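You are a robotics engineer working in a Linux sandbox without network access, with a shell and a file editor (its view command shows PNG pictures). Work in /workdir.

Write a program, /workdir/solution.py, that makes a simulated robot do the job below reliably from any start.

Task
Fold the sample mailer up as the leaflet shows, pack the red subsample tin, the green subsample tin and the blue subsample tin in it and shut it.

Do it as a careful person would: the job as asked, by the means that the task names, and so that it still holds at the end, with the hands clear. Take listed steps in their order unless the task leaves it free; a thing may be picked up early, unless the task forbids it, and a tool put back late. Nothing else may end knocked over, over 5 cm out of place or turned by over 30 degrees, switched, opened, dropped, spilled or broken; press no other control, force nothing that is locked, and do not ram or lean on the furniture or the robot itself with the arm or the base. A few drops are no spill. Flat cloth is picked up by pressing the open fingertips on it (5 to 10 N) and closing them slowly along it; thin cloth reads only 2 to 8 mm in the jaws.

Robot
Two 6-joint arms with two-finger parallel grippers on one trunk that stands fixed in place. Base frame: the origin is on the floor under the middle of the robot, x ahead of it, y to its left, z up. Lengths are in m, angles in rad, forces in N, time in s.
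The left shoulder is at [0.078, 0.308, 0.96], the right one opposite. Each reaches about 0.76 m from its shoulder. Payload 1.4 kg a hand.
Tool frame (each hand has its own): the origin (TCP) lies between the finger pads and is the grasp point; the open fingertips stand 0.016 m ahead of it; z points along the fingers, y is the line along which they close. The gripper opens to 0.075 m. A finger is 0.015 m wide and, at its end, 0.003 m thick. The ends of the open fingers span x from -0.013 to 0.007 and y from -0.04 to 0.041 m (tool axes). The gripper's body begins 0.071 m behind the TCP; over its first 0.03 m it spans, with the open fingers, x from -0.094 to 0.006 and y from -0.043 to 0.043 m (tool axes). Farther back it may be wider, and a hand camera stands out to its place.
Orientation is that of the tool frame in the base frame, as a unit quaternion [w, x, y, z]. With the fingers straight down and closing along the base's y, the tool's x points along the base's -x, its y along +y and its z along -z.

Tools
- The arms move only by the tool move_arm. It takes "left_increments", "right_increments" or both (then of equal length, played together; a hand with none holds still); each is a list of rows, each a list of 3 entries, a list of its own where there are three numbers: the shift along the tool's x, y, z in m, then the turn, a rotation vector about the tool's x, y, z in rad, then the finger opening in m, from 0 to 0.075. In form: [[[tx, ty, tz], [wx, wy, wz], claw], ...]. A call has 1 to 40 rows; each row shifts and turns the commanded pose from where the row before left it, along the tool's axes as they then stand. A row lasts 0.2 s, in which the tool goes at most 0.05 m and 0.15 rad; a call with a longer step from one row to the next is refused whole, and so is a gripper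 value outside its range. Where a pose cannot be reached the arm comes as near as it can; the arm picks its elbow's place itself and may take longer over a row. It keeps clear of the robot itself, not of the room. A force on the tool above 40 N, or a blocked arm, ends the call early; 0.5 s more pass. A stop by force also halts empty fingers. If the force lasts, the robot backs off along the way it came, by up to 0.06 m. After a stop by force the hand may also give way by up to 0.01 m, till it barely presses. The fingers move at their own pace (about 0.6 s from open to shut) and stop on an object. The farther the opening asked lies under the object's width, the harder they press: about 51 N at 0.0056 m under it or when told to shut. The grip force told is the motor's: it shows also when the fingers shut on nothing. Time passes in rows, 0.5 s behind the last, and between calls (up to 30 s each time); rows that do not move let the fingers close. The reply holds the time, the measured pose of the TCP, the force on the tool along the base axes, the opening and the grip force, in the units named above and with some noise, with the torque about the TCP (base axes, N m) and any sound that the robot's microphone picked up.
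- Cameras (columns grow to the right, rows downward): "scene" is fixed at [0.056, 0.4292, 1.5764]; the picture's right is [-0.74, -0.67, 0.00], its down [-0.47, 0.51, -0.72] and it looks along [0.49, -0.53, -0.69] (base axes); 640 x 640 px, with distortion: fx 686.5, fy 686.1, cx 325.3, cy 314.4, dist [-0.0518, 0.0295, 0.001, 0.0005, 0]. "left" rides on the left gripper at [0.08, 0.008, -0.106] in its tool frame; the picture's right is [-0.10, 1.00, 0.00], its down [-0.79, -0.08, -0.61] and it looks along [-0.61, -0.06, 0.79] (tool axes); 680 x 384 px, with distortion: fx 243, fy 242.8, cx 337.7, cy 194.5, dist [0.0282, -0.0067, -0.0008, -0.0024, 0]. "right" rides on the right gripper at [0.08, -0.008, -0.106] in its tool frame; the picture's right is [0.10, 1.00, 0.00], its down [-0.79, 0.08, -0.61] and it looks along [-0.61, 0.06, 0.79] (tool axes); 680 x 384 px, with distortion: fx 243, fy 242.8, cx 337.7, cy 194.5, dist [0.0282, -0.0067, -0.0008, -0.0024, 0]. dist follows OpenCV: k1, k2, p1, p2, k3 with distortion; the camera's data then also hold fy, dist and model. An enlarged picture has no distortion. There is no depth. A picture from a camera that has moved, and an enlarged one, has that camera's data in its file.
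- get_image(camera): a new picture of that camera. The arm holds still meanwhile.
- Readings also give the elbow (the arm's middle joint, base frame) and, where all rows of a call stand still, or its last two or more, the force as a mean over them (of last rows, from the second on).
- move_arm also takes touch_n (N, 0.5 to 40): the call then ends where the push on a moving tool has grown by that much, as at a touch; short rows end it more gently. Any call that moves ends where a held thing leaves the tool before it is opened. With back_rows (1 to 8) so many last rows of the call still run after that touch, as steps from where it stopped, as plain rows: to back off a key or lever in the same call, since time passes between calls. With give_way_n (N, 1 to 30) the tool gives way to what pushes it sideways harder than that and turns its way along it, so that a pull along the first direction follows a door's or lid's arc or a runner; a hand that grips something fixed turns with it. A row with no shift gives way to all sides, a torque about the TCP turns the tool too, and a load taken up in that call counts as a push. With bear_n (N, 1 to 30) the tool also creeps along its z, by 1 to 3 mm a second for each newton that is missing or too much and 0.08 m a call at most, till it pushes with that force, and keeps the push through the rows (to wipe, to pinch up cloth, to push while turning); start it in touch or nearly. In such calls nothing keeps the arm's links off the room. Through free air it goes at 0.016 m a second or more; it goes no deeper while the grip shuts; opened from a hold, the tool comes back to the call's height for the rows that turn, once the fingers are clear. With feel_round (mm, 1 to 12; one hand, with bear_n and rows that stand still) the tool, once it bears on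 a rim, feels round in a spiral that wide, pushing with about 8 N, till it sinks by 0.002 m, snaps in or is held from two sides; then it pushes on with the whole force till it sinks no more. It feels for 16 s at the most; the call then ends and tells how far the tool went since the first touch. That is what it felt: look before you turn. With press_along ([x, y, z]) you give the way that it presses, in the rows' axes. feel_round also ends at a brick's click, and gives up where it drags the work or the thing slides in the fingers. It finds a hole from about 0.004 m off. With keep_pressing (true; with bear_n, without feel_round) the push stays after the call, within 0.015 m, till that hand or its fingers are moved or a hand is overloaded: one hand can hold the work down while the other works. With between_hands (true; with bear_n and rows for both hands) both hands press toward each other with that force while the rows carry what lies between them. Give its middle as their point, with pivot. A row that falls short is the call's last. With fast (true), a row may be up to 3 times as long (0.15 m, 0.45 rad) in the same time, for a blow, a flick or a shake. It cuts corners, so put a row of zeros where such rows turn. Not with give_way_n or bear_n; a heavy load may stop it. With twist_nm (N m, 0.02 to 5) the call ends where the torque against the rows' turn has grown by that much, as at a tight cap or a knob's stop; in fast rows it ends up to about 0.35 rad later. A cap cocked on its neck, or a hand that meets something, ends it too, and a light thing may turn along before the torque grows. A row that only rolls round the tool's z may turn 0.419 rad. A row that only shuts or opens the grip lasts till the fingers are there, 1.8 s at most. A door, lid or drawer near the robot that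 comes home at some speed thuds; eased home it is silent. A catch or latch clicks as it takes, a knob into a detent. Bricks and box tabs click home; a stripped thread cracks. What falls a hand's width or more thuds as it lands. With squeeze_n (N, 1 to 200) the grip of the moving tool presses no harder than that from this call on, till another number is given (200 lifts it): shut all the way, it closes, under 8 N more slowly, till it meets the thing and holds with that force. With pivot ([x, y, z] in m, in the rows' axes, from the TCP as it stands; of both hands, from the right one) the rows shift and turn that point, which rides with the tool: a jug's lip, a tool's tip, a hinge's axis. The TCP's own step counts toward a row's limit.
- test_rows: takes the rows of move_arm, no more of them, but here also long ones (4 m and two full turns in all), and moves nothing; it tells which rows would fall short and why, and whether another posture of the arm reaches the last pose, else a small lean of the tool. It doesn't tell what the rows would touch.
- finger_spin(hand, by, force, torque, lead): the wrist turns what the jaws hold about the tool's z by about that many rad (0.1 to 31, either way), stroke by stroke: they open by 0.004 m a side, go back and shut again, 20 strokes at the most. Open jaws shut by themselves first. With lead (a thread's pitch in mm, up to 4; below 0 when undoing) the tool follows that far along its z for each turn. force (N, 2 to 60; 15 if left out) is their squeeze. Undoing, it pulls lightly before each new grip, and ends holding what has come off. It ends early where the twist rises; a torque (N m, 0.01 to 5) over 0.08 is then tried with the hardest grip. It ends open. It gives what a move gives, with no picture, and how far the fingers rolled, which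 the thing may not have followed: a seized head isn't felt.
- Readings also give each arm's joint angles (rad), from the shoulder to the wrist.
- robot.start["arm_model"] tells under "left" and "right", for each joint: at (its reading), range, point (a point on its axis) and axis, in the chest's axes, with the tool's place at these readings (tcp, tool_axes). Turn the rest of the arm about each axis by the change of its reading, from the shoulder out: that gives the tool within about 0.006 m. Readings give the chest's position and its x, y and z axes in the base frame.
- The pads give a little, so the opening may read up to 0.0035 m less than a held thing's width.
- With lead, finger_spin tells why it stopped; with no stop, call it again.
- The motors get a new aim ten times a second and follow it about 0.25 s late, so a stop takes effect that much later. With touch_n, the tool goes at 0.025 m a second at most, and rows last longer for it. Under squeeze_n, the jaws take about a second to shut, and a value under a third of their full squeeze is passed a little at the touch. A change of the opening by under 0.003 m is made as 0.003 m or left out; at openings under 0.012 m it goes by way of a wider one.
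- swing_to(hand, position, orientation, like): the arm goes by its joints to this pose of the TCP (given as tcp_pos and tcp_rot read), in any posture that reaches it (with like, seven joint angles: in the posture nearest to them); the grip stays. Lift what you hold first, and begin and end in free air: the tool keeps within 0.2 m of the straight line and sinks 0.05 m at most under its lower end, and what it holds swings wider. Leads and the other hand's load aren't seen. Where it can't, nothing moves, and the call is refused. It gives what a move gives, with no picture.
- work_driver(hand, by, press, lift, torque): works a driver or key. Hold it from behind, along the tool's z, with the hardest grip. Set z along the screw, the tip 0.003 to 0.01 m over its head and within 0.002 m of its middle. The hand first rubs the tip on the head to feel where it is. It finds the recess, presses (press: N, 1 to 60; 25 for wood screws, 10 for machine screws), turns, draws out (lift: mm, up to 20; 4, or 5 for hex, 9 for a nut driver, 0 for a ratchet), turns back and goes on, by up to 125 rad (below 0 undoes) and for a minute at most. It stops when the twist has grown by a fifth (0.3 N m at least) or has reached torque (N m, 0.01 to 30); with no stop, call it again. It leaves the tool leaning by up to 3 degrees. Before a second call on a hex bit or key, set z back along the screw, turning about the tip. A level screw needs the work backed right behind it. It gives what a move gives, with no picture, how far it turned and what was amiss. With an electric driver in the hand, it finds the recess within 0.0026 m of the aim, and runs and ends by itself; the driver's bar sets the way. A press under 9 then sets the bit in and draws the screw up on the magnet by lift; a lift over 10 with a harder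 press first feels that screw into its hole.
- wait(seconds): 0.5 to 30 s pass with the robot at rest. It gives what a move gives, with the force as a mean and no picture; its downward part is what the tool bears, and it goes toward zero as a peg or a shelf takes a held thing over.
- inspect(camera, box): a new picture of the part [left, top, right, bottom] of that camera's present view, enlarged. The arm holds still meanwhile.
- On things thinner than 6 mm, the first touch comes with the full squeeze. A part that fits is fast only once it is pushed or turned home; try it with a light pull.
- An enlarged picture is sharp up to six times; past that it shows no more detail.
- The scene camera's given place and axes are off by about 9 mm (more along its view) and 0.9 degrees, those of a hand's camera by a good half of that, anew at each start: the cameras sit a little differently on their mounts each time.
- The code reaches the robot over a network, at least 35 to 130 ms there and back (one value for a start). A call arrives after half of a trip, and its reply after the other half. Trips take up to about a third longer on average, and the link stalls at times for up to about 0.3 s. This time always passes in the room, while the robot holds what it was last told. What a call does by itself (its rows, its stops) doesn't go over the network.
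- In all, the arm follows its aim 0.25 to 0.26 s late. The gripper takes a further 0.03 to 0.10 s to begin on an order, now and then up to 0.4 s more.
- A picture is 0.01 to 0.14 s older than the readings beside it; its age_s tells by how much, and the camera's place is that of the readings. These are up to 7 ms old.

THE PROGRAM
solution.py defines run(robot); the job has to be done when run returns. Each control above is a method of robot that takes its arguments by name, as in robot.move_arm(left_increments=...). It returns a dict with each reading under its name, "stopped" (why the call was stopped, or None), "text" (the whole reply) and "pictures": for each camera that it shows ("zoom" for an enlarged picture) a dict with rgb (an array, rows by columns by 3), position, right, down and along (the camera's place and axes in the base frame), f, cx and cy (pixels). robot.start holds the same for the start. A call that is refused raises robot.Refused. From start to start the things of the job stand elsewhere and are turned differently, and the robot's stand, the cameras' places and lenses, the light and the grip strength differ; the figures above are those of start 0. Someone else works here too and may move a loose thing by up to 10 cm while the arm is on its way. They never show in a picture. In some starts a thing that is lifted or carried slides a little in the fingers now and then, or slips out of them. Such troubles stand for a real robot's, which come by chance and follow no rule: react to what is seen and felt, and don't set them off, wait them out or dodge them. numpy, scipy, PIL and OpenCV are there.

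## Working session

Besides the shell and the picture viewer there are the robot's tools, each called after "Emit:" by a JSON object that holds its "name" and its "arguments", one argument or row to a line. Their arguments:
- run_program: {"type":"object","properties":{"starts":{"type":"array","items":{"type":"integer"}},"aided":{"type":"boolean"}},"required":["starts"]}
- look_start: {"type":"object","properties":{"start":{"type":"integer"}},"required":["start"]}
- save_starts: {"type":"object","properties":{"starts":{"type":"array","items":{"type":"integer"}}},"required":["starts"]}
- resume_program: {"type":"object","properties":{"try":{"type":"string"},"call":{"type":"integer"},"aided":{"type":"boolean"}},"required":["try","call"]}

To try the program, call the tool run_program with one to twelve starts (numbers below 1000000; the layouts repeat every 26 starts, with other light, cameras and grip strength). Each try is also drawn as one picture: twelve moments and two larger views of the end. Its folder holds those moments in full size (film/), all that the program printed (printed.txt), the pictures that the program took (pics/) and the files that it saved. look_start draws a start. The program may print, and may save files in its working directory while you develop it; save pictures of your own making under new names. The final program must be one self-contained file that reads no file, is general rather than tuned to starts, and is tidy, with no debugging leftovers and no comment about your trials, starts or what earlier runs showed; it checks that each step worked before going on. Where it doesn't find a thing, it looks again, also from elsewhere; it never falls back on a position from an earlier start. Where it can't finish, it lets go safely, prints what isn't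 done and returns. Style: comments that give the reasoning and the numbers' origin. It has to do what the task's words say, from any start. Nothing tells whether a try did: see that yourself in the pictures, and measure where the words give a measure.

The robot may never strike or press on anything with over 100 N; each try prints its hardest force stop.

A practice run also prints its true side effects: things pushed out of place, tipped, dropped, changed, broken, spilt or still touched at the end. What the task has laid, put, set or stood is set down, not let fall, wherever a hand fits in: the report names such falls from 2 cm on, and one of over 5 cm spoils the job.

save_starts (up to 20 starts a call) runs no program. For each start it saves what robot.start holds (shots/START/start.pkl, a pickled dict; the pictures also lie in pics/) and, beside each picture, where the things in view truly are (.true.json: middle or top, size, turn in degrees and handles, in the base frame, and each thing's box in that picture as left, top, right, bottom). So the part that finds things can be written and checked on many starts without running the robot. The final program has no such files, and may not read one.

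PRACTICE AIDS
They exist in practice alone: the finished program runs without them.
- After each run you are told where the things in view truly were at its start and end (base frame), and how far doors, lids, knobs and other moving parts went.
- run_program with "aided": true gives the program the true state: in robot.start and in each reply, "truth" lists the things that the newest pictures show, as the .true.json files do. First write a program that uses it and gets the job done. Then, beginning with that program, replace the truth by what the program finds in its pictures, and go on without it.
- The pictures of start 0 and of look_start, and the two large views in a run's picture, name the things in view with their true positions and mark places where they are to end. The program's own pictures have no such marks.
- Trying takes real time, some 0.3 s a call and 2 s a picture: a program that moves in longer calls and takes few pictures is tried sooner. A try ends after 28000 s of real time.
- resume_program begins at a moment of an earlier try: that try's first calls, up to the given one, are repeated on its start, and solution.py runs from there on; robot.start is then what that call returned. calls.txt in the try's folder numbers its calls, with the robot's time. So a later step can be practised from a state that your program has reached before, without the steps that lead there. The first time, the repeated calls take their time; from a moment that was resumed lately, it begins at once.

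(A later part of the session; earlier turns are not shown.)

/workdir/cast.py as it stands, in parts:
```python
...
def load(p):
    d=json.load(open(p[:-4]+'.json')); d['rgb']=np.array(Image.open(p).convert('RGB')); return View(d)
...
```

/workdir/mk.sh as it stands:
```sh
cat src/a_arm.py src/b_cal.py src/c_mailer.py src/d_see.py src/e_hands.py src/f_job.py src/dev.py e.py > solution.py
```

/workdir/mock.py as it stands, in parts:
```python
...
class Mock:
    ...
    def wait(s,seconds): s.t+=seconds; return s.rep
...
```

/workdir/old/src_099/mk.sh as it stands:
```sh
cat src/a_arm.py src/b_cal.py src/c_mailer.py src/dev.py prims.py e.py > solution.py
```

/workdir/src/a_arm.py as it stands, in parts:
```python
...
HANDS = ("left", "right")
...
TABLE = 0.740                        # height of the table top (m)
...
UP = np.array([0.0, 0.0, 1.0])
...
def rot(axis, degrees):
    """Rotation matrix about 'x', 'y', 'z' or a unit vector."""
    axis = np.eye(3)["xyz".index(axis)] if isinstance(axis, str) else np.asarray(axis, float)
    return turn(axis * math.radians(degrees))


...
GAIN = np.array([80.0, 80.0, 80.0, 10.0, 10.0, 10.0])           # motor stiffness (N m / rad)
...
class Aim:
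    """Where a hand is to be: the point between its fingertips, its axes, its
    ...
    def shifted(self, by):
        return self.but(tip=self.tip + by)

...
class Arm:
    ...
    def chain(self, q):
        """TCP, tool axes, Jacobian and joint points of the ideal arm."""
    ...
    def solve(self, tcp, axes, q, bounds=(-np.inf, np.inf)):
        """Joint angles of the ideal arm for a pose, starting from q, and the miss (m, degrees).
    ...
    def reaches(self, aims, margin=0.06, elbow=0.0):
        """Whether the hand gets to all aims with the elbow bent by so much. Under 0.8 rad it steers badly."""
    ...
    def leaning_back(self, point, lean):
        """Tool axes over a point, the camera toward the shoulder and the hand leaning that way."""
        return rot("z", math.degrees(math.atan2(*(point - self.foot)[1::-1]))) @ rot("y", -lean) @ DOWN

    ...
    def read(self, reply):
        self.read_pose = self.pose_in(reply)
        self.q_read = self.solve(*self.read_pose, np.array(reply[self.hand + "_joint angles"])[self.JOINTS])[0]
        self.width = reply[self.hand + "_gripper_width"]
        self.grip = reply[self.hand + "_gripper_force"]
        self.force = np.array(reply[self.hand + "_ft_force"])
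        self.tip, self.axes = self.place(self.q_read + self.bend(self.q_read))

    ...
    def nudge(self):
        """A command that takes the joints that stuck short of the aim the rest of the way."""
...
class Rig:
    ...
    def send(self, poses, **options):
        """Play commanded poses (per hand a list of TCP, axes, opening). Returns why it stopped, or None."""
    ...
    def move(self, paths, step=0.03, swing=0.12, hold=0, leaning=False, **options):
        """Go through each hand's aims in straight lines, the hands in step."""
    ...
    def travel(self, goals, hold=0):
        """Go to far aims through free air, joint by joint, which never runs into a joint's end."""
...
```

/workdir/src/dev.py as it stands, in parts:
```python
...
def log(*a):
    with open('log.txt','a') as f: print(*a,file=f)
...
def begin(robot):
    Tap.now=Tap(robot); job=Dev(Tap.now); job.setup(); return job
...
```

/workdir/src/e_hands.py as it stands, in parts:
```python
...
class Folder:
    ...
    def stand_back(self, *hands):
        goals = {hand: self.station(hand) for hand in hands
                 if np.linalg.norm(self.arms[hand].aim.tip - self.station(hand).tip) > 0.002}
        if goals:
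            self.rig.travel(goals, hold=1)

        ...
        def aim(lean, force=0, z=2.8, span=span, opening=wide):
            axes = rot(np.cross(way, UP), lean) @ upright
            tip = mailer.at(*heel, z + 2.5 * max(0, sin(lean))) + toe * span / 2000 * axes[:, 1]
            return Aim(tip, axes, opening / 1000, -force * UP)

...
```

```bash
cd /workdir; sed -n '/pack the red/,/wing/p' runs/141_start104/log.txt | cut -c1-200; grep -i "tin" runs/141_start104/printed.txt | cut -c1-200 | head; grep -h "@" runs/141_*/log.txt runs/132_*/log.txt | grep -o "@.*@.*@.*" | tr '\n' ';'
```

```text
517 pack the red tin
   grip L22 tip4,-2 w40.8
   531 M-1,3,1    
   545 M-3,3,1    
   tins(5) r[ 1 -3] g[0 1] b[0 2] @[4 0]
550 pack the green tin
   grip L6 tip8,-4 w40.8
   564 M-1,2,1    
   578 M-2,3,1    
   tins(5) r[-1  0] g[-2 -4] b[0 0] @[4 0] @[-40  -2]
583 pack the blue tin
   grip L22 tip3,-1 w40.8
   597 M-3,2,0    
   611 M-2,3,0    
   no red 614 0.03
   tins(6) r[1 1] g[0 0] b[ 5 10] @[3 0] @[-41  -2] @[39  5]
617 pack the blue tin
   629 M-2,2,0    
   no blue 634 0.60
   tins(6) r[-1  4] g[0 0] b[-3 -7] @[0 0] @[-41  -2] @[57  0]
635 pack the blue tin
   645 M-2,2,0    
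   no blue 650 0.77
   tins(6) r[0 0] g[-1  0] b[-1 -2] @[0 0] @[-41  -3] @[48  1]
651 crease the right wing
@[ 1 -1] @[-45  -4] @[53 -2];@[3 0] @[-41  -2] @[39  5];@[0 0] @[-41  -2] @[57  0];@[0 0] @[-41  -3] @[48  1];@[ 2 -2] @[-45  -1] @[47 -2];@[2 1] @[-48  -2] @[49 -2];@[-1  3] @[-44   1] @[49 -4];@[-44  -1] @[-2  1] @[44  0];@[0 0] @[-51  -1] @[48 -2];@[ 2 -1] @[-43  -4] @[45  0];@[-1  3] @[-45   3] @[44  6];@[ 3 -1] @[-44  -3] @[49 -5];@[ 1 -1] @[-49   1] @[45 -1];@[-2 -3] @[-51  -2] @[44 -3];@[ 2 -1] @[-41  -5] @[45 -2];@[ 2 -1] @[-45  -5] @[48 -3];@[1 1] @[-51   0] @[50 -1];
```

```bash
cd /workdir; python3 - <<'E'
import pickle,glob,numpy as np
for r in sorted(glob.glob('runs/141_*')):
    try: M=pickle.load(open(r+'/moves.pkl','rb'))
    except Exception: continue
    out=[]; G=[l.split(None,1)[1].strip() for l in open(r+'/log.txt') if l.startswith('   grip')]
    for m in M:
        if m['by']==['pick_tin','settle'] and m['at'][2]<.77:
            out.append(f"{m['h'][0]}{(m['at'][2]-.74)*1000:.0f}:{np.round(m['before']*1000).astype(int)}>{np.round(m['tip']*1000).astype(int)}".replace('  ',' ').replace('[ ','['))
    print(r[5:]); 
    for i in range(0,len(out),2): print('   ',*out[i:i+2],G[i//2] if i//2<len(G) else '')
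E
```

```text
141_start103
    l15:[-3 0 0]>[-3 0 -2] l7:[-2 1 0]>[-1 0 -1] L6 tip-3,0 w41.0
    l15:[-4 -1 -2]>[0 -1 0] l7:[-2 1 -1]>[-1 -1 1] L22 tip-1,1 w40.6
    l15:[-1 0 -1]>[0 0 0] l7:[-2 0 -2]>[-1 1 0] L6 tip1,1 w41.0
    l15:[-2 2 -4]>[1 -1 2] l7:[-3 0 -4]>[0 -1 1] L22 tip-0,1 w40.6
    r15:[1 1 0]>[0 0 4] r7:[-1 -1 -2]>[2 -1 5] L18 tip-3,6 w40.6
141_start104
    l15:[-2 1 -2]>[0 -1 -1] l7:[0 -1 2]>[1 -1 -2] L22 tip-3,-1 w40.8
    l15:[-1 0 -2]>[-1 -2 -1] l7:[0 -2 0]>[0 -1 1] L6 tip-3,2 w40.5
    l15:[0 3 -2]>[2 2 2] l7:[3 1 2]>[-2 1 -2] L22 tip4,-2 w40.8
    l15:[1 2 -1]>[-3 1 -4] l7:[2 1 0]>[-7 1 -5] L6 tip8,-4 w40.8
    r15:[-2 1 -4]>[-2 0 -4] r7:[2 2 4]>[-3 4 -6] L22 tip3,-1 w40.8
141_start105
    l16:[-3 -1 -5]>[2 0 1] l8:[1 1 1]>[-1 0 -2] L46 tip-1,0 w40.7
    r15:[-2 0 -2]>[-2 1 -2] r7:[-4 1 -4]>[-2 1 -3] L14 tip2,-1 w40.7
    l15:[-2 0 -3]>[2 2 3] l7:[0 2 2]>[-2 2 -2] L22 tip1,0 w40.7
    l15:[-2 0 -1]>[0 1 2] l7:[-1 1 -1]>[-4 -2 -5] L10 tip0,3 w40.7
    r15:[-1 0 -2]>[-2 -1 -1] r7:[0 -1 -1]>[-2 -1 0] L6 tip2,-0 w40.7
141_start108
    l15:[-3 0 -2]>[1 0 0] l7:[-2 0 -1]>[1 0 -2] L18 tip-1,-0 w40.6
    l15:[-2 -1 -2]>[0 0 -2] l7:[2 0 2]>[-3 -1 -5] L6 tip2,-4 w40.6
    r15:[-3 2 -2]>[0 -1 0] r7:[-2 -1 -3]>[-2 0 -2] L6 tip-0,-0 w40.6
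    l15:[-2 0 -5]>[-3 1 -4] l7:[0 -1 -3]>[-2 -2 -2] L18 tip1,-3 w40.8
    l15:[-2 1 -3]>[1 1 -1] l7:[0 1 -2]>[0 0 0] L6 tip0,1 w40.6
    l15:[-3 -3 -2]>[-1 -2 -2] l7:[-1 0 -2]>[2 1 0] L6 tip-1,2 w40.6
    r15:[0 2 -2]>[-3 0 -3] r7:[-3 -1 -1]>[0 -1 0] L6 tip-2,3 w40.5
141_start111
    l16:[-5 1 -4]>[1 -2 1] l8:[1 -3 4]>[-3 2 -5] L42 tip5,-5 w40.5
    l16:[-5 2 -6]>[1 -1 1] l8:[1 -2 3]>[-3 -1 -3] L38 tip5,-6 w40.8
    l15:[-5 2 -3]>[3 -2 2] l7:[-3 -1 -3]>[-2 0 -3] L6 tip5,-5 w40.8
141_start113
141_start120
    l15:[-4 3 -2]>[-1 0 0] l7:[-3 1 -2]>[0 0 0] L22 tip-0,1 w40.6
    r15:[-3 0 -3]>[-5 -2 -8] r7:[-4 -2 -5]>[2 2 2] L14 tip-1,2 w40.6
    r16:[-5 1 -2]>[6 -2 7] r8:[-1 0 1]>[3 1 3] L34 tip-2,3 w40.6
    l15:[-4 0 -5]>[0 1 -2] l7:[0 0 1]>[1 0 0] L22 tip-0,-1 w40.6
    r15:[-2 0 -2]>[-5 2 -5] r7:[-5 2 -4]>[6 -3 7] L14 tip-7,7 w40.6
    r15:[-4 2 0]>[0 0 0] r7:[-3 0 0]>[-2 1 -2] L6 tip1,-1 w41.0
141_start77
    l15:[-1 2 -1]>[-1 0 1] l7:[-1 0 -2]>[0 0 0] L6 tip1,0 w40.8
    l15:[0 1 -1]>[-1 0 0] l7:[0 -1 0]>[-1 -1 -1] L18 tip1,-1 w40.8
    l15:[-4 -1 -1]>[-5 1 -2] l7:[-1 1 -1]>[3 -2 2] L6 tip-1,2 w40.8
    l15:[-2 1 -4]>[3 -1 4] l7:[0 0 -1]>[-3 0 -3] L18 tip6,-3 w40.8
    r15:[0 1 -2]>[-2 0 -1] r7:[-1 -1 -1]>[3 -2 2] L18 tip-2,-2 w40.6
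141_start94
    l15:[-4 -1 -2]>[1 -3 0] l7:[-2 0 -3]>[0 1 -1] L22 tip1,-1 w40.9
    r15:[-2 -2 -2]>[-2 -1 -5] r7:[-2 -2 1]>[0 -1 0] L14 tip-2,1 w40.6
    r16:[-3 2 -5]>[3 0 3] r8:[-3 3 -6]>[3 0 5] L34 tip-2,4 w40.6
    l15:[-4 1 -2]>[1 0 -3] l7:[0 0 -1]>[-4 1 -4] L22 tip6,-4 w40.9
    r15:[-4 0 -2]>[-1 -1 -3] r7:[-8 1 -6]>[1 -2 3] L14 tip-2,4 w40.6
    r15:[-5 3 0]>[-1 -1 -1] r7:[-3 1 2]>[-1 -2 -1] L6 tip-3,-1 w40.6
141_start96
    l15:[-1 0 -1]>[-3 1 -2] l7:[0 2 1]>[-1 3 -2] L6 tip2,-2 w41.0
    l15:[-1 1 -1]>[-5 0 -3] l7:[-2 1 0]>[-2 1 -1] L6 tip6,-1 w40.6
    r15:[-3 1 -1]>[0 1 0] r7:[-1 0 -2]>[3 1 2] L6 tip-2,2 w40.6
    l15:[-1 -2 -2]>[2 1 1] l7:[2 1 -2]>[-2 -1 -2] L6 tip-1,4 w41.0
    l15:[-2 1 -1]>[-2 0 -3] l7:[-2 0 -3]>[1 0 1] L6 tip-0,1 w40.6
    r15:[-2 0 -1]>[-4 1 -2] r7:[-2 1 -1]>[-1 1 -1] L6 tip1,-1 w40.6
```

```bash
cd /workdir; cat > settles.py <<'E'
import pickle,glob,sys,numpy as np,collections
D=collections.defaultdict(list)
for pat in sys.argv[1:]:
  for r in sorted(glob.glob(f'runs/{pat}_*')):
    try: M=pickle.load(open(r+'/moves.pkl','rb'))
    except Exception: continue
    for m in M:
        if m['by'][1]=='settle': D[m['by'][0]].append((np.linalg.norm(m['before'])*1000,np.linalg.norm(m['tip'])*1000))
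for k,v in D.items():
    v=np.array(v); print(f'{k:14s}',len(v),'before',np.percentile(v[:,0],[50,90]).round(1),'after',np.percentile(v[:,1],[50,75,90,100]).round(1))
v=np.concatenate([np.array(v) for v in D.values()])
for a,b in ((0,1),(1,2),(2,3),(3,5),(5,8),(8,30)):
    s=v[(v[:,0]>a)&(v[:,0]<=b),1]; print(a,b,len(s),np.percentile(s,[25,50,75,90]).round(1))
E
python3 settles.py 141 132; grep -c settle src/e_hands.py
```

```text
pick_tin       278 before [3.  5.6] after [ 3.   4.7  6.5 12.1]
pry            58 before [1.6 3.2] after [1.8 3.  4.  5.7]
press_down     60 before [2.6 4.1] after [ 2.5  4.4  7.  20.7]
crack_back     21 before [1.8 3. ] after [1.6 2.3 4.  4.7]
raise_front    18 before [2.2 3.3] after [1.3 2.6 3.1 3.3]
raise_back     18 before [4.4 7.4] after [2.  2.5 2.8 4.3]
hold_wall      166 before [2.6 4.4] after [2.2 3.3 5.  8.5]
raise_side     35 before [2.3 3.9] after [1.4 2.3 3.  5.7]
latch          42 before [5.7 8.8] after [ 2.7  3.9  4.8 10.9]
press_rim      34 before [3.3 7.1] after [2.3 3.1 3.7 5.1]
set_in         144 before [3.8 8.2] after [ 2.5  3.8  5.9 13.4]
crease_lid     19 before [5.5 8.8] after [ 3.7  6.3 12.7 43.8]
tuck_in        32 before [3.4 5.2] after [ 2.7  5.2  7.3 19.2]
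press_lid      16 before [1.9 8.6] after [ 2.5  3.7  7.9 40.2]
drag_tin       4 before [3.  5.6] after [3.2 5.  6.8 8. ]
0 1 46 [0.6 0.8 0.9 1. ]
1 2 205 [1.3 2.1 3.5 5.2]
2 3 238 [1.4 2.3 3.9 5.2]
3 5 296 [1.6 2.9 4.1 5.6]
5 8 110 [2.1 2.7 4.2 6.2]
8 30 50 [ 2.5  4.5  7.4 12.6]
13
```

```bash
cd /workdir; cat > e.py <<'E'


def run(robot):
    job = begin(robot); rig = job.rig; rng = np.random.default_rng(1); D = []
    job.stand_back(*HANDS)
    for k in range(14):
        aims = {}
        for h, A in job.arms.items():
            while True:
                p = np.array([rng.uniform(.38, .6), -A.side * rng.uniform(.17, .3) - .03, TABLE + .07])
                a = Aim(p, A.leaning_back(p, rng.uniform(6, 26)) @ rot('z', rng.uniform(-30, 30)), .05)
                if A.reaches([a.shifted(.04 * UP), a], elbow=.8): break
            aims[h] = a
        rig.travel({h: a.shifted(.04 * UP) for h, a in aims.items()})
        q0 = {h: A.q_read.copy() for h, A in job.arms.items()}
        rig.move({h: [a.shifted(.025 * UP), a.shifted(.008 * UP)] for h, a in aims.items()}, step=.015)
        rec = {h: [] for h in HANDS}
        def note():
            for h, A in job.arms.items():
                rec[h].append(dict(q=A.q, read=A.q_read.copy(), cmd=A.solve(*A.command, A.q)[0], play=A.play, sag=A.sag, err=A.tip - A.aim.tip, q0=q0[h]))
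        note()
        for n in range(4):
            rig.send({h: [A.nudge() + (.05,)] for h, A in job.arms.items()}); note()
        r = job.robot.wait(seconds=1)
        for A in job.arms.values(): A.read(r)
        note(); D += [(h, rec[h]) for h in HANDS]
    pickle.dump(D, open('nudge.pkl', 'wb'))
E
sh mk.sh
```

```text
(no output)
```

Emit:
{"name": "run_program", "arguments": {
  "starts": [120,104,111,96]
}}

```text
start 120: the program ran to its end; ended at 120 s after 99 calls; force stops 0; side effects: none; picture: runs/142_start120/film.png
truly, at the start (base frame, m): sample mailer middle [0.463, -0.224, 0.741], turned 165.0 degrees; subsample tin middle [0.456, 0.127, 0.749], turned -116.0 degrees; sample mailer inside top [0.461, -0.227, 0.743], turned 165.0 degrees; subsample tin middle [0.514, -0.038, 0.749], turned -82.0 degrees; subsample tin middle [0.653, -0.468, 0.749], turned 108.0 degrees; sample mailer right back ear middle [0.333, -0.27, 0.741], turned to 0.0 degrees (shut 90.0, open 0.0); sample mailer right wall top middle [0.313, -0.183, 0.741], turned to -0.0 degrees (shut 90.0, open 0.0); sample mailer right outer wall middle [0.344, -0.191, 0.741], turned to -0.0 degrees (shut 90.0, open 0.0); sample mailer right inner wall middle [0.283, -0.174, 0.741], turned to -0.0 degrees (shut 90.0, open 0.0); sample mailer right lid wing middle [0.321, -0.35, 0.741], turned to 0.0 degrees (shut 90.0, open 0.0); sample mailer back wall middle [0.441, -0.301, 0.741], turned to -0.0 degrees (shut 90.0, open 0.0); sample mailer right front ear middle [0.375, -0.118, 0.741], turned to -0.0 degrees (shut 90.0, open 0.0); sample mailer lid middle [0.42, -0.377, 0.741], turned to -0.0 degrees (shut 90.0, open 0.0); sample mailer front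 wall middle [0.484, -0.146, 0.741], turned to 0.0 degrees (shut 90.0, open 0.0); sample mailer tuck flap middle [0.401, -0.45, 0.741], turned to -0.0 degrees (shut 90.0, open 0.0); sample mailer left back ear middle [0.55, -0.33, 0.741], turned to 0.0 degrees (shut 90.0, open 0.0)
truly, at the end (base frame, m): sample mailer middle [0.463, -0.224, 0.741], turned 165.0 degrees; subsample tin middle [0.456, 0.127, 0.749], turned -116.0 degrees; sample mailer inside top [0.461, -0.227, 0.743], turned 165.0 degrees; subsample tin middle [0.514, -0.038, 0.749], turned -82.0 degrees; subsample tin middle [0.653, -0.468, 0.749], turned 108.0 degrees; sample mailer back wall middle [0.441, -0.301, 0.741], turned to -0.0 degrees (shut 90.0, open 0.0); sample mailer left outer wall middle [0.581, -0.256, 0.741], turned to -0.0 degrees (shut 90.0, open 0.0); sample mailer front wall middle [0.484, -0.146, 0.741], turned to 0.0 degrees (shut 90.0, open 0.0); sample mailer left back ear middle [0.55, -0.33, 0.741], turned to 0.0 degrees (shut 90.0, open 0.0); sample mailer left wall top middle [0.612, -0.264, 0.741], turned to -0.0 degrees (shut 90.0, open 0.0); sample mailer left front ear middle [0.592, -0.177, 0.741], turned to -0.0 degrees (shut 90.0, open 0.0); sample mailer lid middle [0.42, -0.377, 0.741], turned to -0.0 degrees (shut 90.0, open 0.0); sample mailer right outer wall middle [0.344, -0.191, 0.741], turned to -0.0 degrees (shut 90.0, open 0.0); sample mailer right back ear middle [0.333, -0.27, 0.741], turned to 0.0 degrees (shut 90.0, open 0.0); sample mailer left lid wing middle [0.52, -0.405, 0.741], turned to 0.0 degrees (shut 90.0, open 0.0); sample mailer left inner wall middle [0.642, -0.273, 0.741], turned to -0.0 degrees (shut 90.0, open 0.0)
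truly, parts that move: sample mailer right back ear turns from 90 (shut) to 0 (open) degrees: 0 at the start, 0 to 0 on the way, 0 at the end; sample mailer right wall top turns from 90 (shut) to 0 (open) degrees: -0 at the start, -0 to -0 on the way, -0 at the end; sample mailer right outer wall turns from 90 (shut) to 0 (open) degrees: -0 at the start, -0 to -0 on the way, -0 at the end; sample mailer right inner wall turns from 90 (shut) to 0 (open) degrees: -0 at the start, -0 to -0 on the way, -0 at the end; sample mailer right lid wing turns from 90 (shut) to 0 (open) degrees: 0 at the start, 0 to 0 on the way, 0 at the end; sample mailer back wall turns from 90 (shut) to 0 (open) degrees: -0 at the start, -0 to -0 on the way, -0 at the end; sample mailer right front ear turns from 90 (shut) to 0 (open) degrees: -0 at the start, -0 to -0 on the way, -0 at the end; sample mailer lid turns from 90 (shut) to 0 (open) degrees: -0 at the start, -0 to -0 on the way, -0 at the end

start 104: the program ran to its end; ended at 117 s after 99 calls; force stops 0; side effects: none; picture: runs/142_start104/film.png
truly, at the start (base frame, m): sample mailer middle [0.474, -0.143, 0.741], turned -88.0 degrees; subsample tin middle [0.545, 0.081, 0.749], turned 179.0 degrees; sample mailer inside top [0.478, -0.143, 0.743], turned -88.0 degrees; subsample tin middle [0.511, 0.187, 0.749], turned 0.0 degrees; subsample tin middle [0.594, -0.366, 0.749], turned 173.0 degrees; sample mailer front wall middle [0.394, -0.146, 0.741], turned to -0.0 degrees (shut 90.0, open 0.0); sample mailer right front ear middle [0.398, -0.258, 0.741], turned to -0.0 degrees (shut 90.0, open 0.0); sample mailer left front ear middle [0.392, -0.033, 0.741], turned to -0.0 degrees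 (shut 90.0, open 0.0); sample mailer right outer wall middle [0.477, -0.266, 0.741], turned to -0.0 degrees (shut 90.0, open 0.0); sample mailer right wall top middle [0.478, -0.298, 0.741], turned to -0.0 degrees (shut 90.0, open 0.0); sample mailer right inner wall middle [0.479, -0.33, 0.741], turned to 0.0 degrees (shut 90.0, open 0.0); sample mailer left outer wall middle [0.47, -0.021, 0.741], turned to -0.0 degrees (shut 90.0, open 0.0); sample mailer left wall top middle [0.469, 0.012, 0.741], turned to -0.0 degrees (shut 90.0, open 0.0); sample mailer back wall middle [0.555, -0.141, 0.741], turned to -0.0 degrees (shut 90.0, open 0.0); sample mailer right back ear middle [0.556, -0.253, 0.741], turned to 0.0 degrees (shut 90.0, open 0.0); sample mailer left inner wall middle [0.469, 0.043, 0.741], turned to -0.0 degrees (shut 90.0, open 0.0)
truly, at the end (base frame, m): sample mailer middle [0.474, -0.143, 0.741], turned -88.0 degrees; subsample tin middle [0.545, 0.081, 0.749], turned 179.0 degrees; sample mailer inside top [0.478, -0.143, 0.743], turned -88.0 degrees; subsample tin middle [0.511, 0.187, 0.749], turned 0.0 degrees; subsample tin middle [0.594, -0.366, 0.749], turned 173.0 degrees; sample mailer right outer wall middle [0.477, -0.266, 0.741], turned to -0.0 degrees (shut 90.0, open 0.0); sample mailer right wall top middle [0.478, -0.298, 0.741], turned to -0.0 degrees (shut 90.0, open 0.0); sample mailer right back ear middle [0.556, -0.253, 0.741], turned to 0.0 degrees (shut 90.0, open 0.0); sample mailer right front ear middle [0.398, -0.258, 0.741], turned to -0.0 degrees (shut 90.0, open 0.0); sample mailer right inner wall middle [0.479, -0.33, 0.741], turned to 0.0 degrees (shut 90.0, open 0.0); sample mailer back wall middle [0.555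, -0.141, 0.741], turned to -0.0 degrees (shut 90.0, open 0.0); sample mailer front wall middle [0.394, -0.146, 0.741], turned to -0.0 degrees (shut 90.0, open 0.0); sample mailer right lid wing middle [0.637, -0.242, 0.741], turned to 0.0 degrees (shut 90.0, open 0.0); sample mailer lid middle [0.633, -0.139, 0.741], turned to -0.0 degrees (shut 90.0, open 0.0); sample mailer left inner wall middle [0.469, 0.043, 0.741], turned to -0.0 degrees (shut 90.0, open 0.0); sample mailer left outer wall middle [0.47, -0.021, 0.741], turned to -0.0 degrees (shut 90.0, open 0.0)
truly, parts that move: sample mailer front wall turns from 90 (shut) to 0 (open) degrees: -0 at the start, -0 to -0 on the way, -0 at the end; sample mailer right front ear turns from 90 (shut) to 0 (open) degrees: -0 at the start, -0 to -0 on the way, -0 at the end; sample mailer left front ear turns from 90 (shut) to 0 (open) degrees: -0 at the start, -0 to -0 on the way, -0 at the end; sample mailer right outer wall turns from 90 (shut) to 0 (open) degrees: -0 at the start, -0 to -0 on the way, -0 at the end; sample mailer right wall top turns from 90 (shut) to 0 (open) degrees: -0 at the start, -0 to -0 on the way, -0 at the end; sample mailer right inner wall turns from 90 (shut) to 0 (open) degrees: 0 at the start, 0 to 0 on the way, 0 at the end; sample mailer left outer wall turns from 90 (shut) to 0 (open) degrees: -0 at the start, -0 to -0 on the way, -0 at the end; sample mailer left wall top turns from 90 (shut) to 0 (open) degrees: -0 at the start, -0 to -0 on the way, -0 at the end

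start 111: the program ran to its end; ended at 118 s after 99 calls; force stops 0; side effects: none; picture: runs/142_start111/film.png
truly, at the start (base frame, m): sample mailer middle [0.431, -0.236, 0.741], turned -79.0 degrees; subsample tin middle [0.626, -0.026, 0.749], turned 157.0 degrees; sample mailer inside top [0.435, -0.236, 0.743], turned -79.0 degrees; subsample tin middle [0.658, 0.099, 0.749], turned 166.0 degrees; subsample tin middle [0.379, -0.482, 0.749], turned 156.0 degrees; sample mailer right front ear middle [0.375, -0.362, 0.741], turned to -0.0 degrees (shut 90.0, open 0.0); sample mailer front wall middle [0.352, -0.252, 0.741], turned to 0.0 degrees (shut 90.0, open 0.0); sample mailer right outer wall middle [0.454, -0.357, 0.741], turned to -0.0 degrees (shut 90.0, open 0.0); sample mailer right wall top middle [0.461, -0.388, 0.741], turned to -0.0 degrees (shut 90.0, open 0.0); sample mailer right inner wall middle [0.467, -0.419, 0.741], turned to -0.0 degrees (shut 90.0, open 0.0); sample mailer left front ear middle [0.332, -0.141, 0.741], turned to -0.0 degrees (shut 90.0, open 0.0); sample mailer right back ear middle [0.53, -0.332, 0.741], turned to 0.0 degrees (shut 90.0, open 0.0); sample mailer back wall middle [0.51, -0.221, 0.741], turned to -0.0 degrees (shut 90.0, open 0.0); sample mailer left outer wall middle [0.408, -0.116, 0.741], turned to -0.0 degrees (shut 90.0, open 0.0); sample mailer left wall top middle [0.402, -0.084, 0.741], turned to -0.0 degrees (shut 90.0, open 0.0); sample mailer left back ear middle [0.488, -0.111, 0.741], turned to 0.0 degrees (shut 90.0, open 0.0)
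truly, at the end (base frame, m): sample mailer middle [0.431, -0.236, 0.741], turned -79.0 degrees; subsample tin middle [0.626, -0.026, 0.749], turned 157.0 degrees; sample mailer inside top [0.435, -0.236, 0.743], turned -79.0 degrees; subsample tin middle [0.658, 0.099, 0.749], turned 166.0 degrees; subsample tin middle [0.379, -0.482, 0.749], turned 156.0 degrees; sample mailer back wall middle [0.51, -0.221, 0.741], turned to -0.0 degrees (shut 90.0, open 0.0); sample mailer right back ear middle [0.53, -0.332, 0.741], turned to 0.0 degrees (shut 90.0, open 0.0); sample mailer right outer wall middle [0.454, -0.357, 0.741], turned to -0.0 degrees (shut 90.0, open 0.0); sample mailer lid middle [0.588, -0.206, 0.741], turned to -0.0 degrees (shut 90.0, open 0.0); sample mailer front wall middle [0.352, -0.252, 0.741], turned to 0.0 degrees (shut 90.0, open 0.0); sample mailer left back ear middle [0.488, -0.111, 0.741], turned to 0.0 degrees (shut 90.0, open 0.0); sample mailer right lid wing middle [0.608, -0.307, 0.741], turned to 0.0 degrees (shut 90.0, open 0.0); sample mailer right wall top middle [0.461, -0.388, 0.741], turned to -0.0 degrees (shut 90.0, open 0.0); sample mailer left outer wall middle [0.408, -0.116, 0.741], turned to -0.0 degrees (shut 90.0, open 0.0); sample mailer right front ear middle [0.375, -0.362, 0.741], turned to -0.0 degrees (shut 90.0, open 0.0); sample mailer left lid wing middle [0.569, -0.105, 0.741], turned to 0.0 degrees (shut 90.0, open 0.0)
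truly, parts that move: sample mailer right front ear turns from 90 (shut) to 0 (open) degrees: -0 at the start, -0 to -0 on the way, -0 at the end; sample mailer front wall turns from 90 (shut) to 0 (open) degrees: 0 at the start, 0 to 0 on the way, 0 at the end; sample mailer right outer wall turns from 90 (shut) to 0 (open) degrees: -0 at the start, -0 to -0 on the way, -0 at the end; sample mailer right wall top turns from 90 (shut) to 0 (open) degrees: -0 at the start, -0 to -0 on the way, -0 at the end; sample mailer right inner wall turns from 90 (shut) to 0 (open) degrees: -0 at the start, -0 to -0 on the way, -0 at the end; sample mailer left front ear turns from 90 (shut) to 0 (open) degrees: -0 at the start, -0 to -0 on the way, -0 at the end; sample mailer right back ear turns from 90 (shut) to 0 (open) degrees: 0 at the start, 0 to 0 on the way, 0 at the end; sample mailer back wall turns from 90 (shut) to 0 (open) degrees: -0 at the start, -0 to -0 on the way, -0 at the end

start 96: the program ran to its end; ended at 119 s after 99 calls; force stops 0; side effects: none; picture: runs/142_start96/film.png
truly, at the start (base frame, m): sample mailer middle [0.488, -0.065, 0.741], turned 98.0 degrees; subsample tin middle [0.449, 0.198, 0.749], turned -142.0 degrees; sample mailer inside top [0.484, -0.065, 0.743], turned 98.0 degrees; subsample tin middle [0.431, 0.301, 0.749], turned -116.0 degrees; subsample tin middle [0.348, -0.286, 0.749], turned 64.0 degrees; sample mailer lid middle [0.33, -0.086, 0.741], turned to -0.0 degrees (shut 90.0, open 0.0); sample mailer tuck flap middle [0.255, -0.096, 0.741], turned to -0.0 degrees (shut 90.0, open 0.0); sample mailer left lid wing middle [0.343, -0.189, 0.741], turned to 0.0 degrees (shut 90.0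, open 0.0); sample mailer back wall middle [0.408, -0.076, 0.741], turned to -0.0 degrees (shut 90.0, open 0.0); sample mailer right lid wing middle [0.316, 0.016, 0.741], turned to 0.0 degrees (shut 90.0, open 0.0); sample mailer right back ear middle [0.394, 0.036, 0.741], turned to 0.0 degrees (shut 90.0, open 0.0); sample mailer left back ear middle [0.424, -0.187, 0.741], turned to 0.0 degrees (shut 90.0, open 0.0); sample mailer right inner wall middle [0.463, 0.12, 0.741], turned to 0.0 degrees (shut 90.0, open 0.0); sample mailer right wall top middle [0.467, 0.089, 0.741], turned to -0.0 degrees (shut 90.0, open 0.0); sample mailer right outer wall middle [0.471, 0.056, 0.741], turned to -0.0 degrees (shut 90.0, open 0.0); sample mailer left outer wall middle [0.504, -0.186, 0.741], turned to -0.0 degrees (shut 90.0, open 0.0)
truly, at the end (base frame, m): sample mailer middle [0.488, -0.065, 0.741], turned 98.0 degrees; subsample tin middle [0.449, 0.198, 0.749], turned -142.0 degrees; sample mailer inside top [0.484, -0.065, 0.743], turned 98.0 degrees; subsample tin middle [0.431, 0.301, 0.749], turned -116.0 degrees; subsample tin middle [0.348, -0.286, 0.749], turned 64.0 degrees; sample mailer left inner wall middle [0.513, -0.25, 0.741], turned to -0.0 degrees (shut 90.0, open 0.0); sample mailer left wall top middle [0.508, -0.218, 0.741], turned to -0.0 degrees (shut 90.0, open 0.0); sample mailer left outer wall middle [0.504, -0.186, 0.741], turned to -0.0 degrees (shut 90.0, open 0.0); sample mailer left back ear middle [0.424, -0.187, 0.741], turned to 0.0 degrees (shut 90.0, open 0.0); sample mailer left front ear middle [0.581, -0.166, 0.741], turned to -0.0 degrees (shut 90.0, open 0.0); sample mailer right inner wall middle [0.463, 0.12, 0.741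], turned to 0.0 degrees (shut 90.0, open 0.0); sample mailer left lid wing middle [0.343, -0.189, 0.741], turned to 0.0 degrees (shut 90.0, open 0.0); sample mailer right wall top middle [0.467, 0.089, 0.741], turned to -0.0 degrees (shut 90.0, open 0.0); sample mailer back wall middle [0.408, -0.076, 0.741], turned to -0.0 degrees (shut 90.0, open 0.0); sample mailer right front ear middle [0.551, 0.057, 0.741], turned to -0.0 degrees (shut 90.0, open 0.0); sample mailer right outer wall middle [0.471, 0.056, 0.741], turned to -0.0 degrees (shut 90.0, open 0.0)
truly, parts that move: sample mailer lid turns from 90 (shut) to 0 (open) degrees: -0 at the start, -0 to -0 on the way, -0 at the end; sample mailer tuck flap turns from 90 (shut) to 0 (open) degrees: -0 at the start, -0 to -0 on the way, -0 at the end; sample mailer left lid wing turns from 90 (shut) to 0 (open) degrees: 0 at the start, 0 to 0 on the way, 0 at the end; sample mailer back wall turns from 90 (shut) to 0 (open) degrees: -0 at the start, -0 to -0 on the way, -0 at the end; sample mailer right lid wing turns from 90 (shut) to 0 (open) degrees: 0 at the start, 0 to 0 on the way, 0 at the end; sample mailer right back ear turns from 90 (shut) to 0 (open) degrees: 0 at the start, 0 to 0 on the way, 0 at the end; sample mailer left back ear turns from 90 (shut) to 0 (open) degrees: 0 at the start, 0 to 0 on the way, 0 at the end; sample mailer right inner wall turns from 90 (shut) to 0 (open) degrees: 0 at the start, 0 to 0 on the way, 0 at the end
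```

```bash
cd /workdir; python3 - <<'E'
import pickle,glob,numpy as np
np.set_printoptions(precision=1,suppress=True,linewidth=220)
A=[]
for r in sorted(glob.glob('runs/142_*')):
    for h,rec in pickle.load(open(r+'/nudge.pkl','rb')): A.append((r[-3:]+h[0],rec))
E=np.array([[np.linalg.norm(x['err'])*1000 for x in rec] for _,rec in A]); print(np.percentile(E,[25,50,75,90],axis=0))
print('creep',np.percentile([np.linalg.norm(rec[5]['err']-rec[4]['err'])*1000 for _,rec in A],[50,75,90,100]))
for j in (1,2,3):
  print('joint',j)
  for n,rec in A[::7]:
    print(n,f"{(rec[0]['q'][j]-rec[0]['q0'][j])*1000:4.0f} p{rec[0]['play'][j]*1000:.0f} s{rec[0]['sag'][j]*1000:3.0f}",' '.join(f"[{(x['cmd'][j]-x['q'][j])*1000:4.0f}>{(x['read'][j]-x['q'][j])*1000:5.1f}]" for x in rec))
E
```

```text
[[2.  1.8 1.1 1.3 1.4 1.6]
 [2.5 2.5 1.9 1.9 2.2 2.1]
 [3.2 3.6 2.8 3.2 3.1 3. ]
 [3.7 5.8 3.8 4.4 4.5 4.3]]
creep [0.6 1.1 2.1 4.5]
joint 1
104l   38 p29 s  2 [  27> -1.8] [  28>  1.5] [ -28> -1.4] [  24>  3.1] [ -28>  0.0] [ -28> -1.6]
104r   43 p29 s  4 [  25> -7.2] [  32>  9.4] [ -29>  6.0] [ -35> -2.8] [  22>  0.6] [  22>  0.5]
104l   53 p26 s  9 [  17>  1.6] [ -32> -2.5] [  15> -0.5] [  15>  1.3] [ -32> -2.4] [ -32> -2.3]
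104r   69 p23 s  0 [  23> -0.9] [  23> -1.2] [  24>  0.9] [  24>  0.1] [  24>  0.4] [  24> -0.3]
111l   36 p29 s  4 [  25> -3.6] [  28>  3.7] [ -30>  1.3] [ -31>  0.9] [ -31> -0.9] [ -31> -0.2]
111r   37 p29 s  3 [  26> -0.3] [  26> -0.9] [  26> -1.0] [  27>  5.0] [ -29>  2.3] [ -29>  1.8]
111l   57 p26 s  4 [  22> -3.0] [  25> -4.0] [  29> -4.3] [  33>  1.8] [ -28> -1.0] [ -28> -2.2]
111r   66 p23 s  2 [  21> -2.9] [  24>  5.4] [ -23>  4.3] [ -27>  2.9] [ -30>  1.0] [ -30> -2.1]
120l   40 p29 s  3 [  26> -6.2] [  32>  2.1] [ -29>  1.1] [ -30> -1.6] [  23> -1.0] [  23>  0.7]
120r   42 p29 s  5 [  24> -2.5] [  26>  6.9] [ -31>  5.1] [ -36> -1.4] [  21> -1.2] [  21> -0.5]
120l   60 p26 s  3 [  24>  0.3] [  24>  2.3] [ -26> -1.0] [  21>  1.5] [ -26> -0.0] [ -26> -0.9]
120r   64 p23 s  4 [  19> -0.9] [  19> -3.8] [  23> -0.2] [  23>  2.8] [ -25>  0.5] [ -25>  0.2]
t96l   29 p29 s  6 [  23>  0.3] [  23>  3.8] [ -31>  1.4] [ -33> -0.1] [ -33>  0.2] [ -33>  0.0]
t96r   49 p29 s  4 [  25>  3.9] [ -30>  0.7] [ -30>  0.1] [ -30> -0.3] [ -30> -0.1] [ -30> -2.6]
t96l   65 p26 s  4 [  22> -1.7] [  24>  3.1] [ -28>  0.8] [ -28>  0.7] [ -28> -0.0] [ -28>  0.5]
t96r   59 p23 s  3 [  20>  0.3] [  20>  1.6] [ -24> -0.4] [ -24> -0.5] [ -24> -0.4] [ -24>  0.8]
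joint 2
104l   69 p19 s  4 [  15>  5.4] [ -21>  2.5] [ -23> -5.8] [  13>  1.9] [ -21>-12.5] [ -21>-10.3]
104r   67 p19 s  4 [  15> 10.6] [ -21>  2.3] [ -23> -5.2] [  13> -4.6] [  18> -0.9] [  18>  0.9]
104l   62 p19 s -2 [  21> -3.5] [  24>  7.0] [ -15>  4.7] [ -20>-16.7] [  19> -8.5] [  19> -4.2]
104r   61 p19 s  6 [  13> -9.5] [  22>  6.0] [ -23>  2.5] [ -26> -1.8] [  11>  1.4] [  11>  4.4]
111l   75 p19 s  0 [  19> 10.0] [ -17>  6.7] [ -24> -2.0] [  17> 10.3] [ -17>  5.3] [ -17> -2.1]
111r   74 p19 s  5 [  14>  9.2] [ -22>  6.8] [ -28>  3.6] [ -32>-17.5] [  12> -2.6] [  12> -1.4]
111l   64 p19 s  3 [  16>  6.4] [ -20>  7.9] [ -28>  5.2] [ -33> -3.1] [  14> 11.8] [  14> 12.5]
111r   63 p19 s  5 [  13>  5.0] [ -22> -0.0] [ -22> -8.2] [  12> -6.8] [  18> -6.3] [  18> -2.7]
120l   64 p19 s  4 [  15> 17.9] [ -21> 15.0] [ -36>-10.0] [  13>  6.5] [ -21>  4.3] [ -21> -4.4]
120r   68 p19 s  2 [  17>  9.6] [ -19> -4.4] [  15> -5.4] [  20>  6.2] [ -19> -1.0] [ -19> -2.5]
120l   63 p19 s  6 [  13> 10.6] [ -23>  6.4] [ -29> -4.7] [  11>  7.9] [ -23> -3.8] [ -23> -5.3]
120r   63 p19 s  5 [  14>  4.6] [ -22>  7.9] [ -30> -4.0] [  12>  4.0] [ -22>  2.2] [ -22> -2.0]
t96l   83 p19 s -2 [  20>  3.7] [ -15> -3.3] [  19>  7.1] [ -15> -3.6] [  19>  4.7] [  19>  4.7]
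t96r   52 p19 s  4 [  15> -4.6] [  19>  0.8] [  19>  7.6] [ -21> -9.3] [  13>  3.5] [  13> 10.1]
t96l   62 p19 s  0 [  19>  8.9] [ -17>  3.9] [ -21>-11.8] [  17> -2.8] [  20> 10.3] [  20>  8.5]
t96r   61 p19 s  6 [  13>  5.3] [ -23> -2.8] [  11> -0.6] [  11> -1.8] [  12> -0.2] [  12> -2.0]
joint 3
104l  -95 p21 s -3 [ -18>-10.2] [  22> 10.5] [ -16>  5.5] [ -22>-10.6] [  22> 13.1] [  22> 14.3]
104r -101 p21 s -1 [ -20>-10.5] [  20>  2.7] [  20>  8.8] [ -18>  7.7] [ -25>  0.5] [ -25> -1.2]
104l -106 p21 s -3 [ -18>  2.9] [ -18> -6.3] [  22>  4.0] [ -16>  7.9] [ -23> -4.7] [ -23> -7.2]
104r -128 p21 s  0 [ -21> 12.3] [ -33>-10.4] [  19> -0.2] [  19>  6.4] [ -19> -1.2] [ -19> -5.5]
111l -100 p21 s -0 [ -21> -2.8] [ -21>-13.6] [  19> -5.3] [  24>  3.4] [ -19>  0.2] [ -19> -7.3]
111r -108 p21 s -1 [ -20> -1.7] [ -20> -9.7] [  20> -2.5] [  20> 10.4] [ -18>  2.5] [ -18> -0.1]
111l -110 p21 s -3 [ -18>  5.4] [ -24>-10.8] [  22> -4.5] [  26>  3.6] [ -16> -2.3] [ -16> -5.8]
111r -131 p21 s  3 [ -24> -8.1] [  15> -2.4] [  15>  8.6] [ -22>  2.6] [ -22> -1.8] [ -22> -4.6]
120l  -95 p21 s -2 [ -19> -8.0] [  21> -5.5] [  26>  9.4] [ -17> -0.3] [ -17> -9.6] [ -17> -8.5]
120r -107 p21 s  1 [ -22> -2.3] [ -22>-10.8] [  17> -0.3] [  17>  3.9] [ -20> -1.4] [ -20> -0.6]
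120l -109 p21 s -6 [ -15>  4.2] [ -20> -6.2] [  25>  5.9] [ -13> -2.6] [ -13>  2.6] [ -13>  0.9]
120r -127 p21 s  2 [ -23>  2.1] [ -23>-11.4] [  16> -4.9] [  21>  1.7] [  21>  4.0] [  21>  8.4]
t96l -102 p21 s  0 [ -21>  1.0] [ -21>-12.8] [  19> -1.9] [  19> 12.2] [ -19> -3.8] [ -19> -3.5]
t96r  -94 p21 s -2 [ -19> 10.0] [ -29> -6.3] [  21>  5.1] [ -17>  5.0] [ -22>-12.3] [ -22>-20.3]
t96l -101 p21 s -2 [ -19> -2.1] [ -19> -8.9] [  21> 13.5] [ -17>  3.2] [ -20> -8.5] [ -20> -9.3]
t96r -123 p21 s -3 [ -18> -7.7] [  22> -2.2] [  22>  4.0] [ -16>  3.5] [ -19>-10.9] [ -19> -8.3]
```

```bash
cd /workdir; cat > e.py <<'E'


def nudge2(self, least, park, flip):
    error = self.q - self.q_read
    way = np.sign(error)
    centre = self.q - self.sag + self.load / GAIN
    now = self.solve(*self.command, self.q)[0]
    held = way * (now - centre + error)
    new = np.where(np.abs(error) > np.array(least) * 1e-3, centre + way * np.maximum(flip * self.play, held), centre + park * (now - centre))
    self.lead = np.clip((new - centre) / self.play, -1, 1)
    return self.chain(new)[:2]

V = [([1, 1, 1, 3, 3, 5], 1, .9), ([1.5, 2.5, 4, 5, 5, 5], .4, .9), ([1.5, 2.5, 4, 5, 5, 5], .4, .75), ([1.5, 2, 3, 4, 4, 5], 0, .85)]

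def run(robot):
    job = begin(robot); rig = job.rig; rng = np.random.default_rng(2); D = []
    job.stand_back(*HANDS)
    for k in range(64):
        aims = {}; v = V[k % 4]
        for h, A in job.arms.items():
            while True:
                p = np.array([rng.uniform(.38, .6), -A.side * rng.uniform(.17, .3) - .03, TABLE + .07])
                a = Aim(p, A.leaning_back(p, rng.uniform(6, 26)) @ rot('z', rng.uniform(-30, 30)), .05)
                if A.reaches([a.shifted(.04 * UP), a], elbow=.8): break
            aims[h] = a
        rig.travel({h: a.shifted(.04 * UP) for h, a in aims.items()})
        rig.move({h: [a.shifted(.025 * UP), a.shifted(.008 * UP)] for h, a in aims.items()}, step=.015)
        rec = {h: [] for h in HANDS}
        def note():
            for h, A in job.arms.items(): rec[h].append(A.tip - A.aim.tip)
        note()
        for n in range(4):
            rig.send({h: [nudge2(A, *v) + (.05,)] for h, A in job.arms.items()}); note()
        rig.send({h: [nudge2(A, [99] * 6, v[1], 1) + (.05,)] * 3 for h, A in job.arms.items()}); note()
        D += [(k % 4, rec[h]) for h in HANDS]
    pickle.dump(D, open('nudge.pkl', 'wb'))
E
sh mk.sh
```

```text
(no output)
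```

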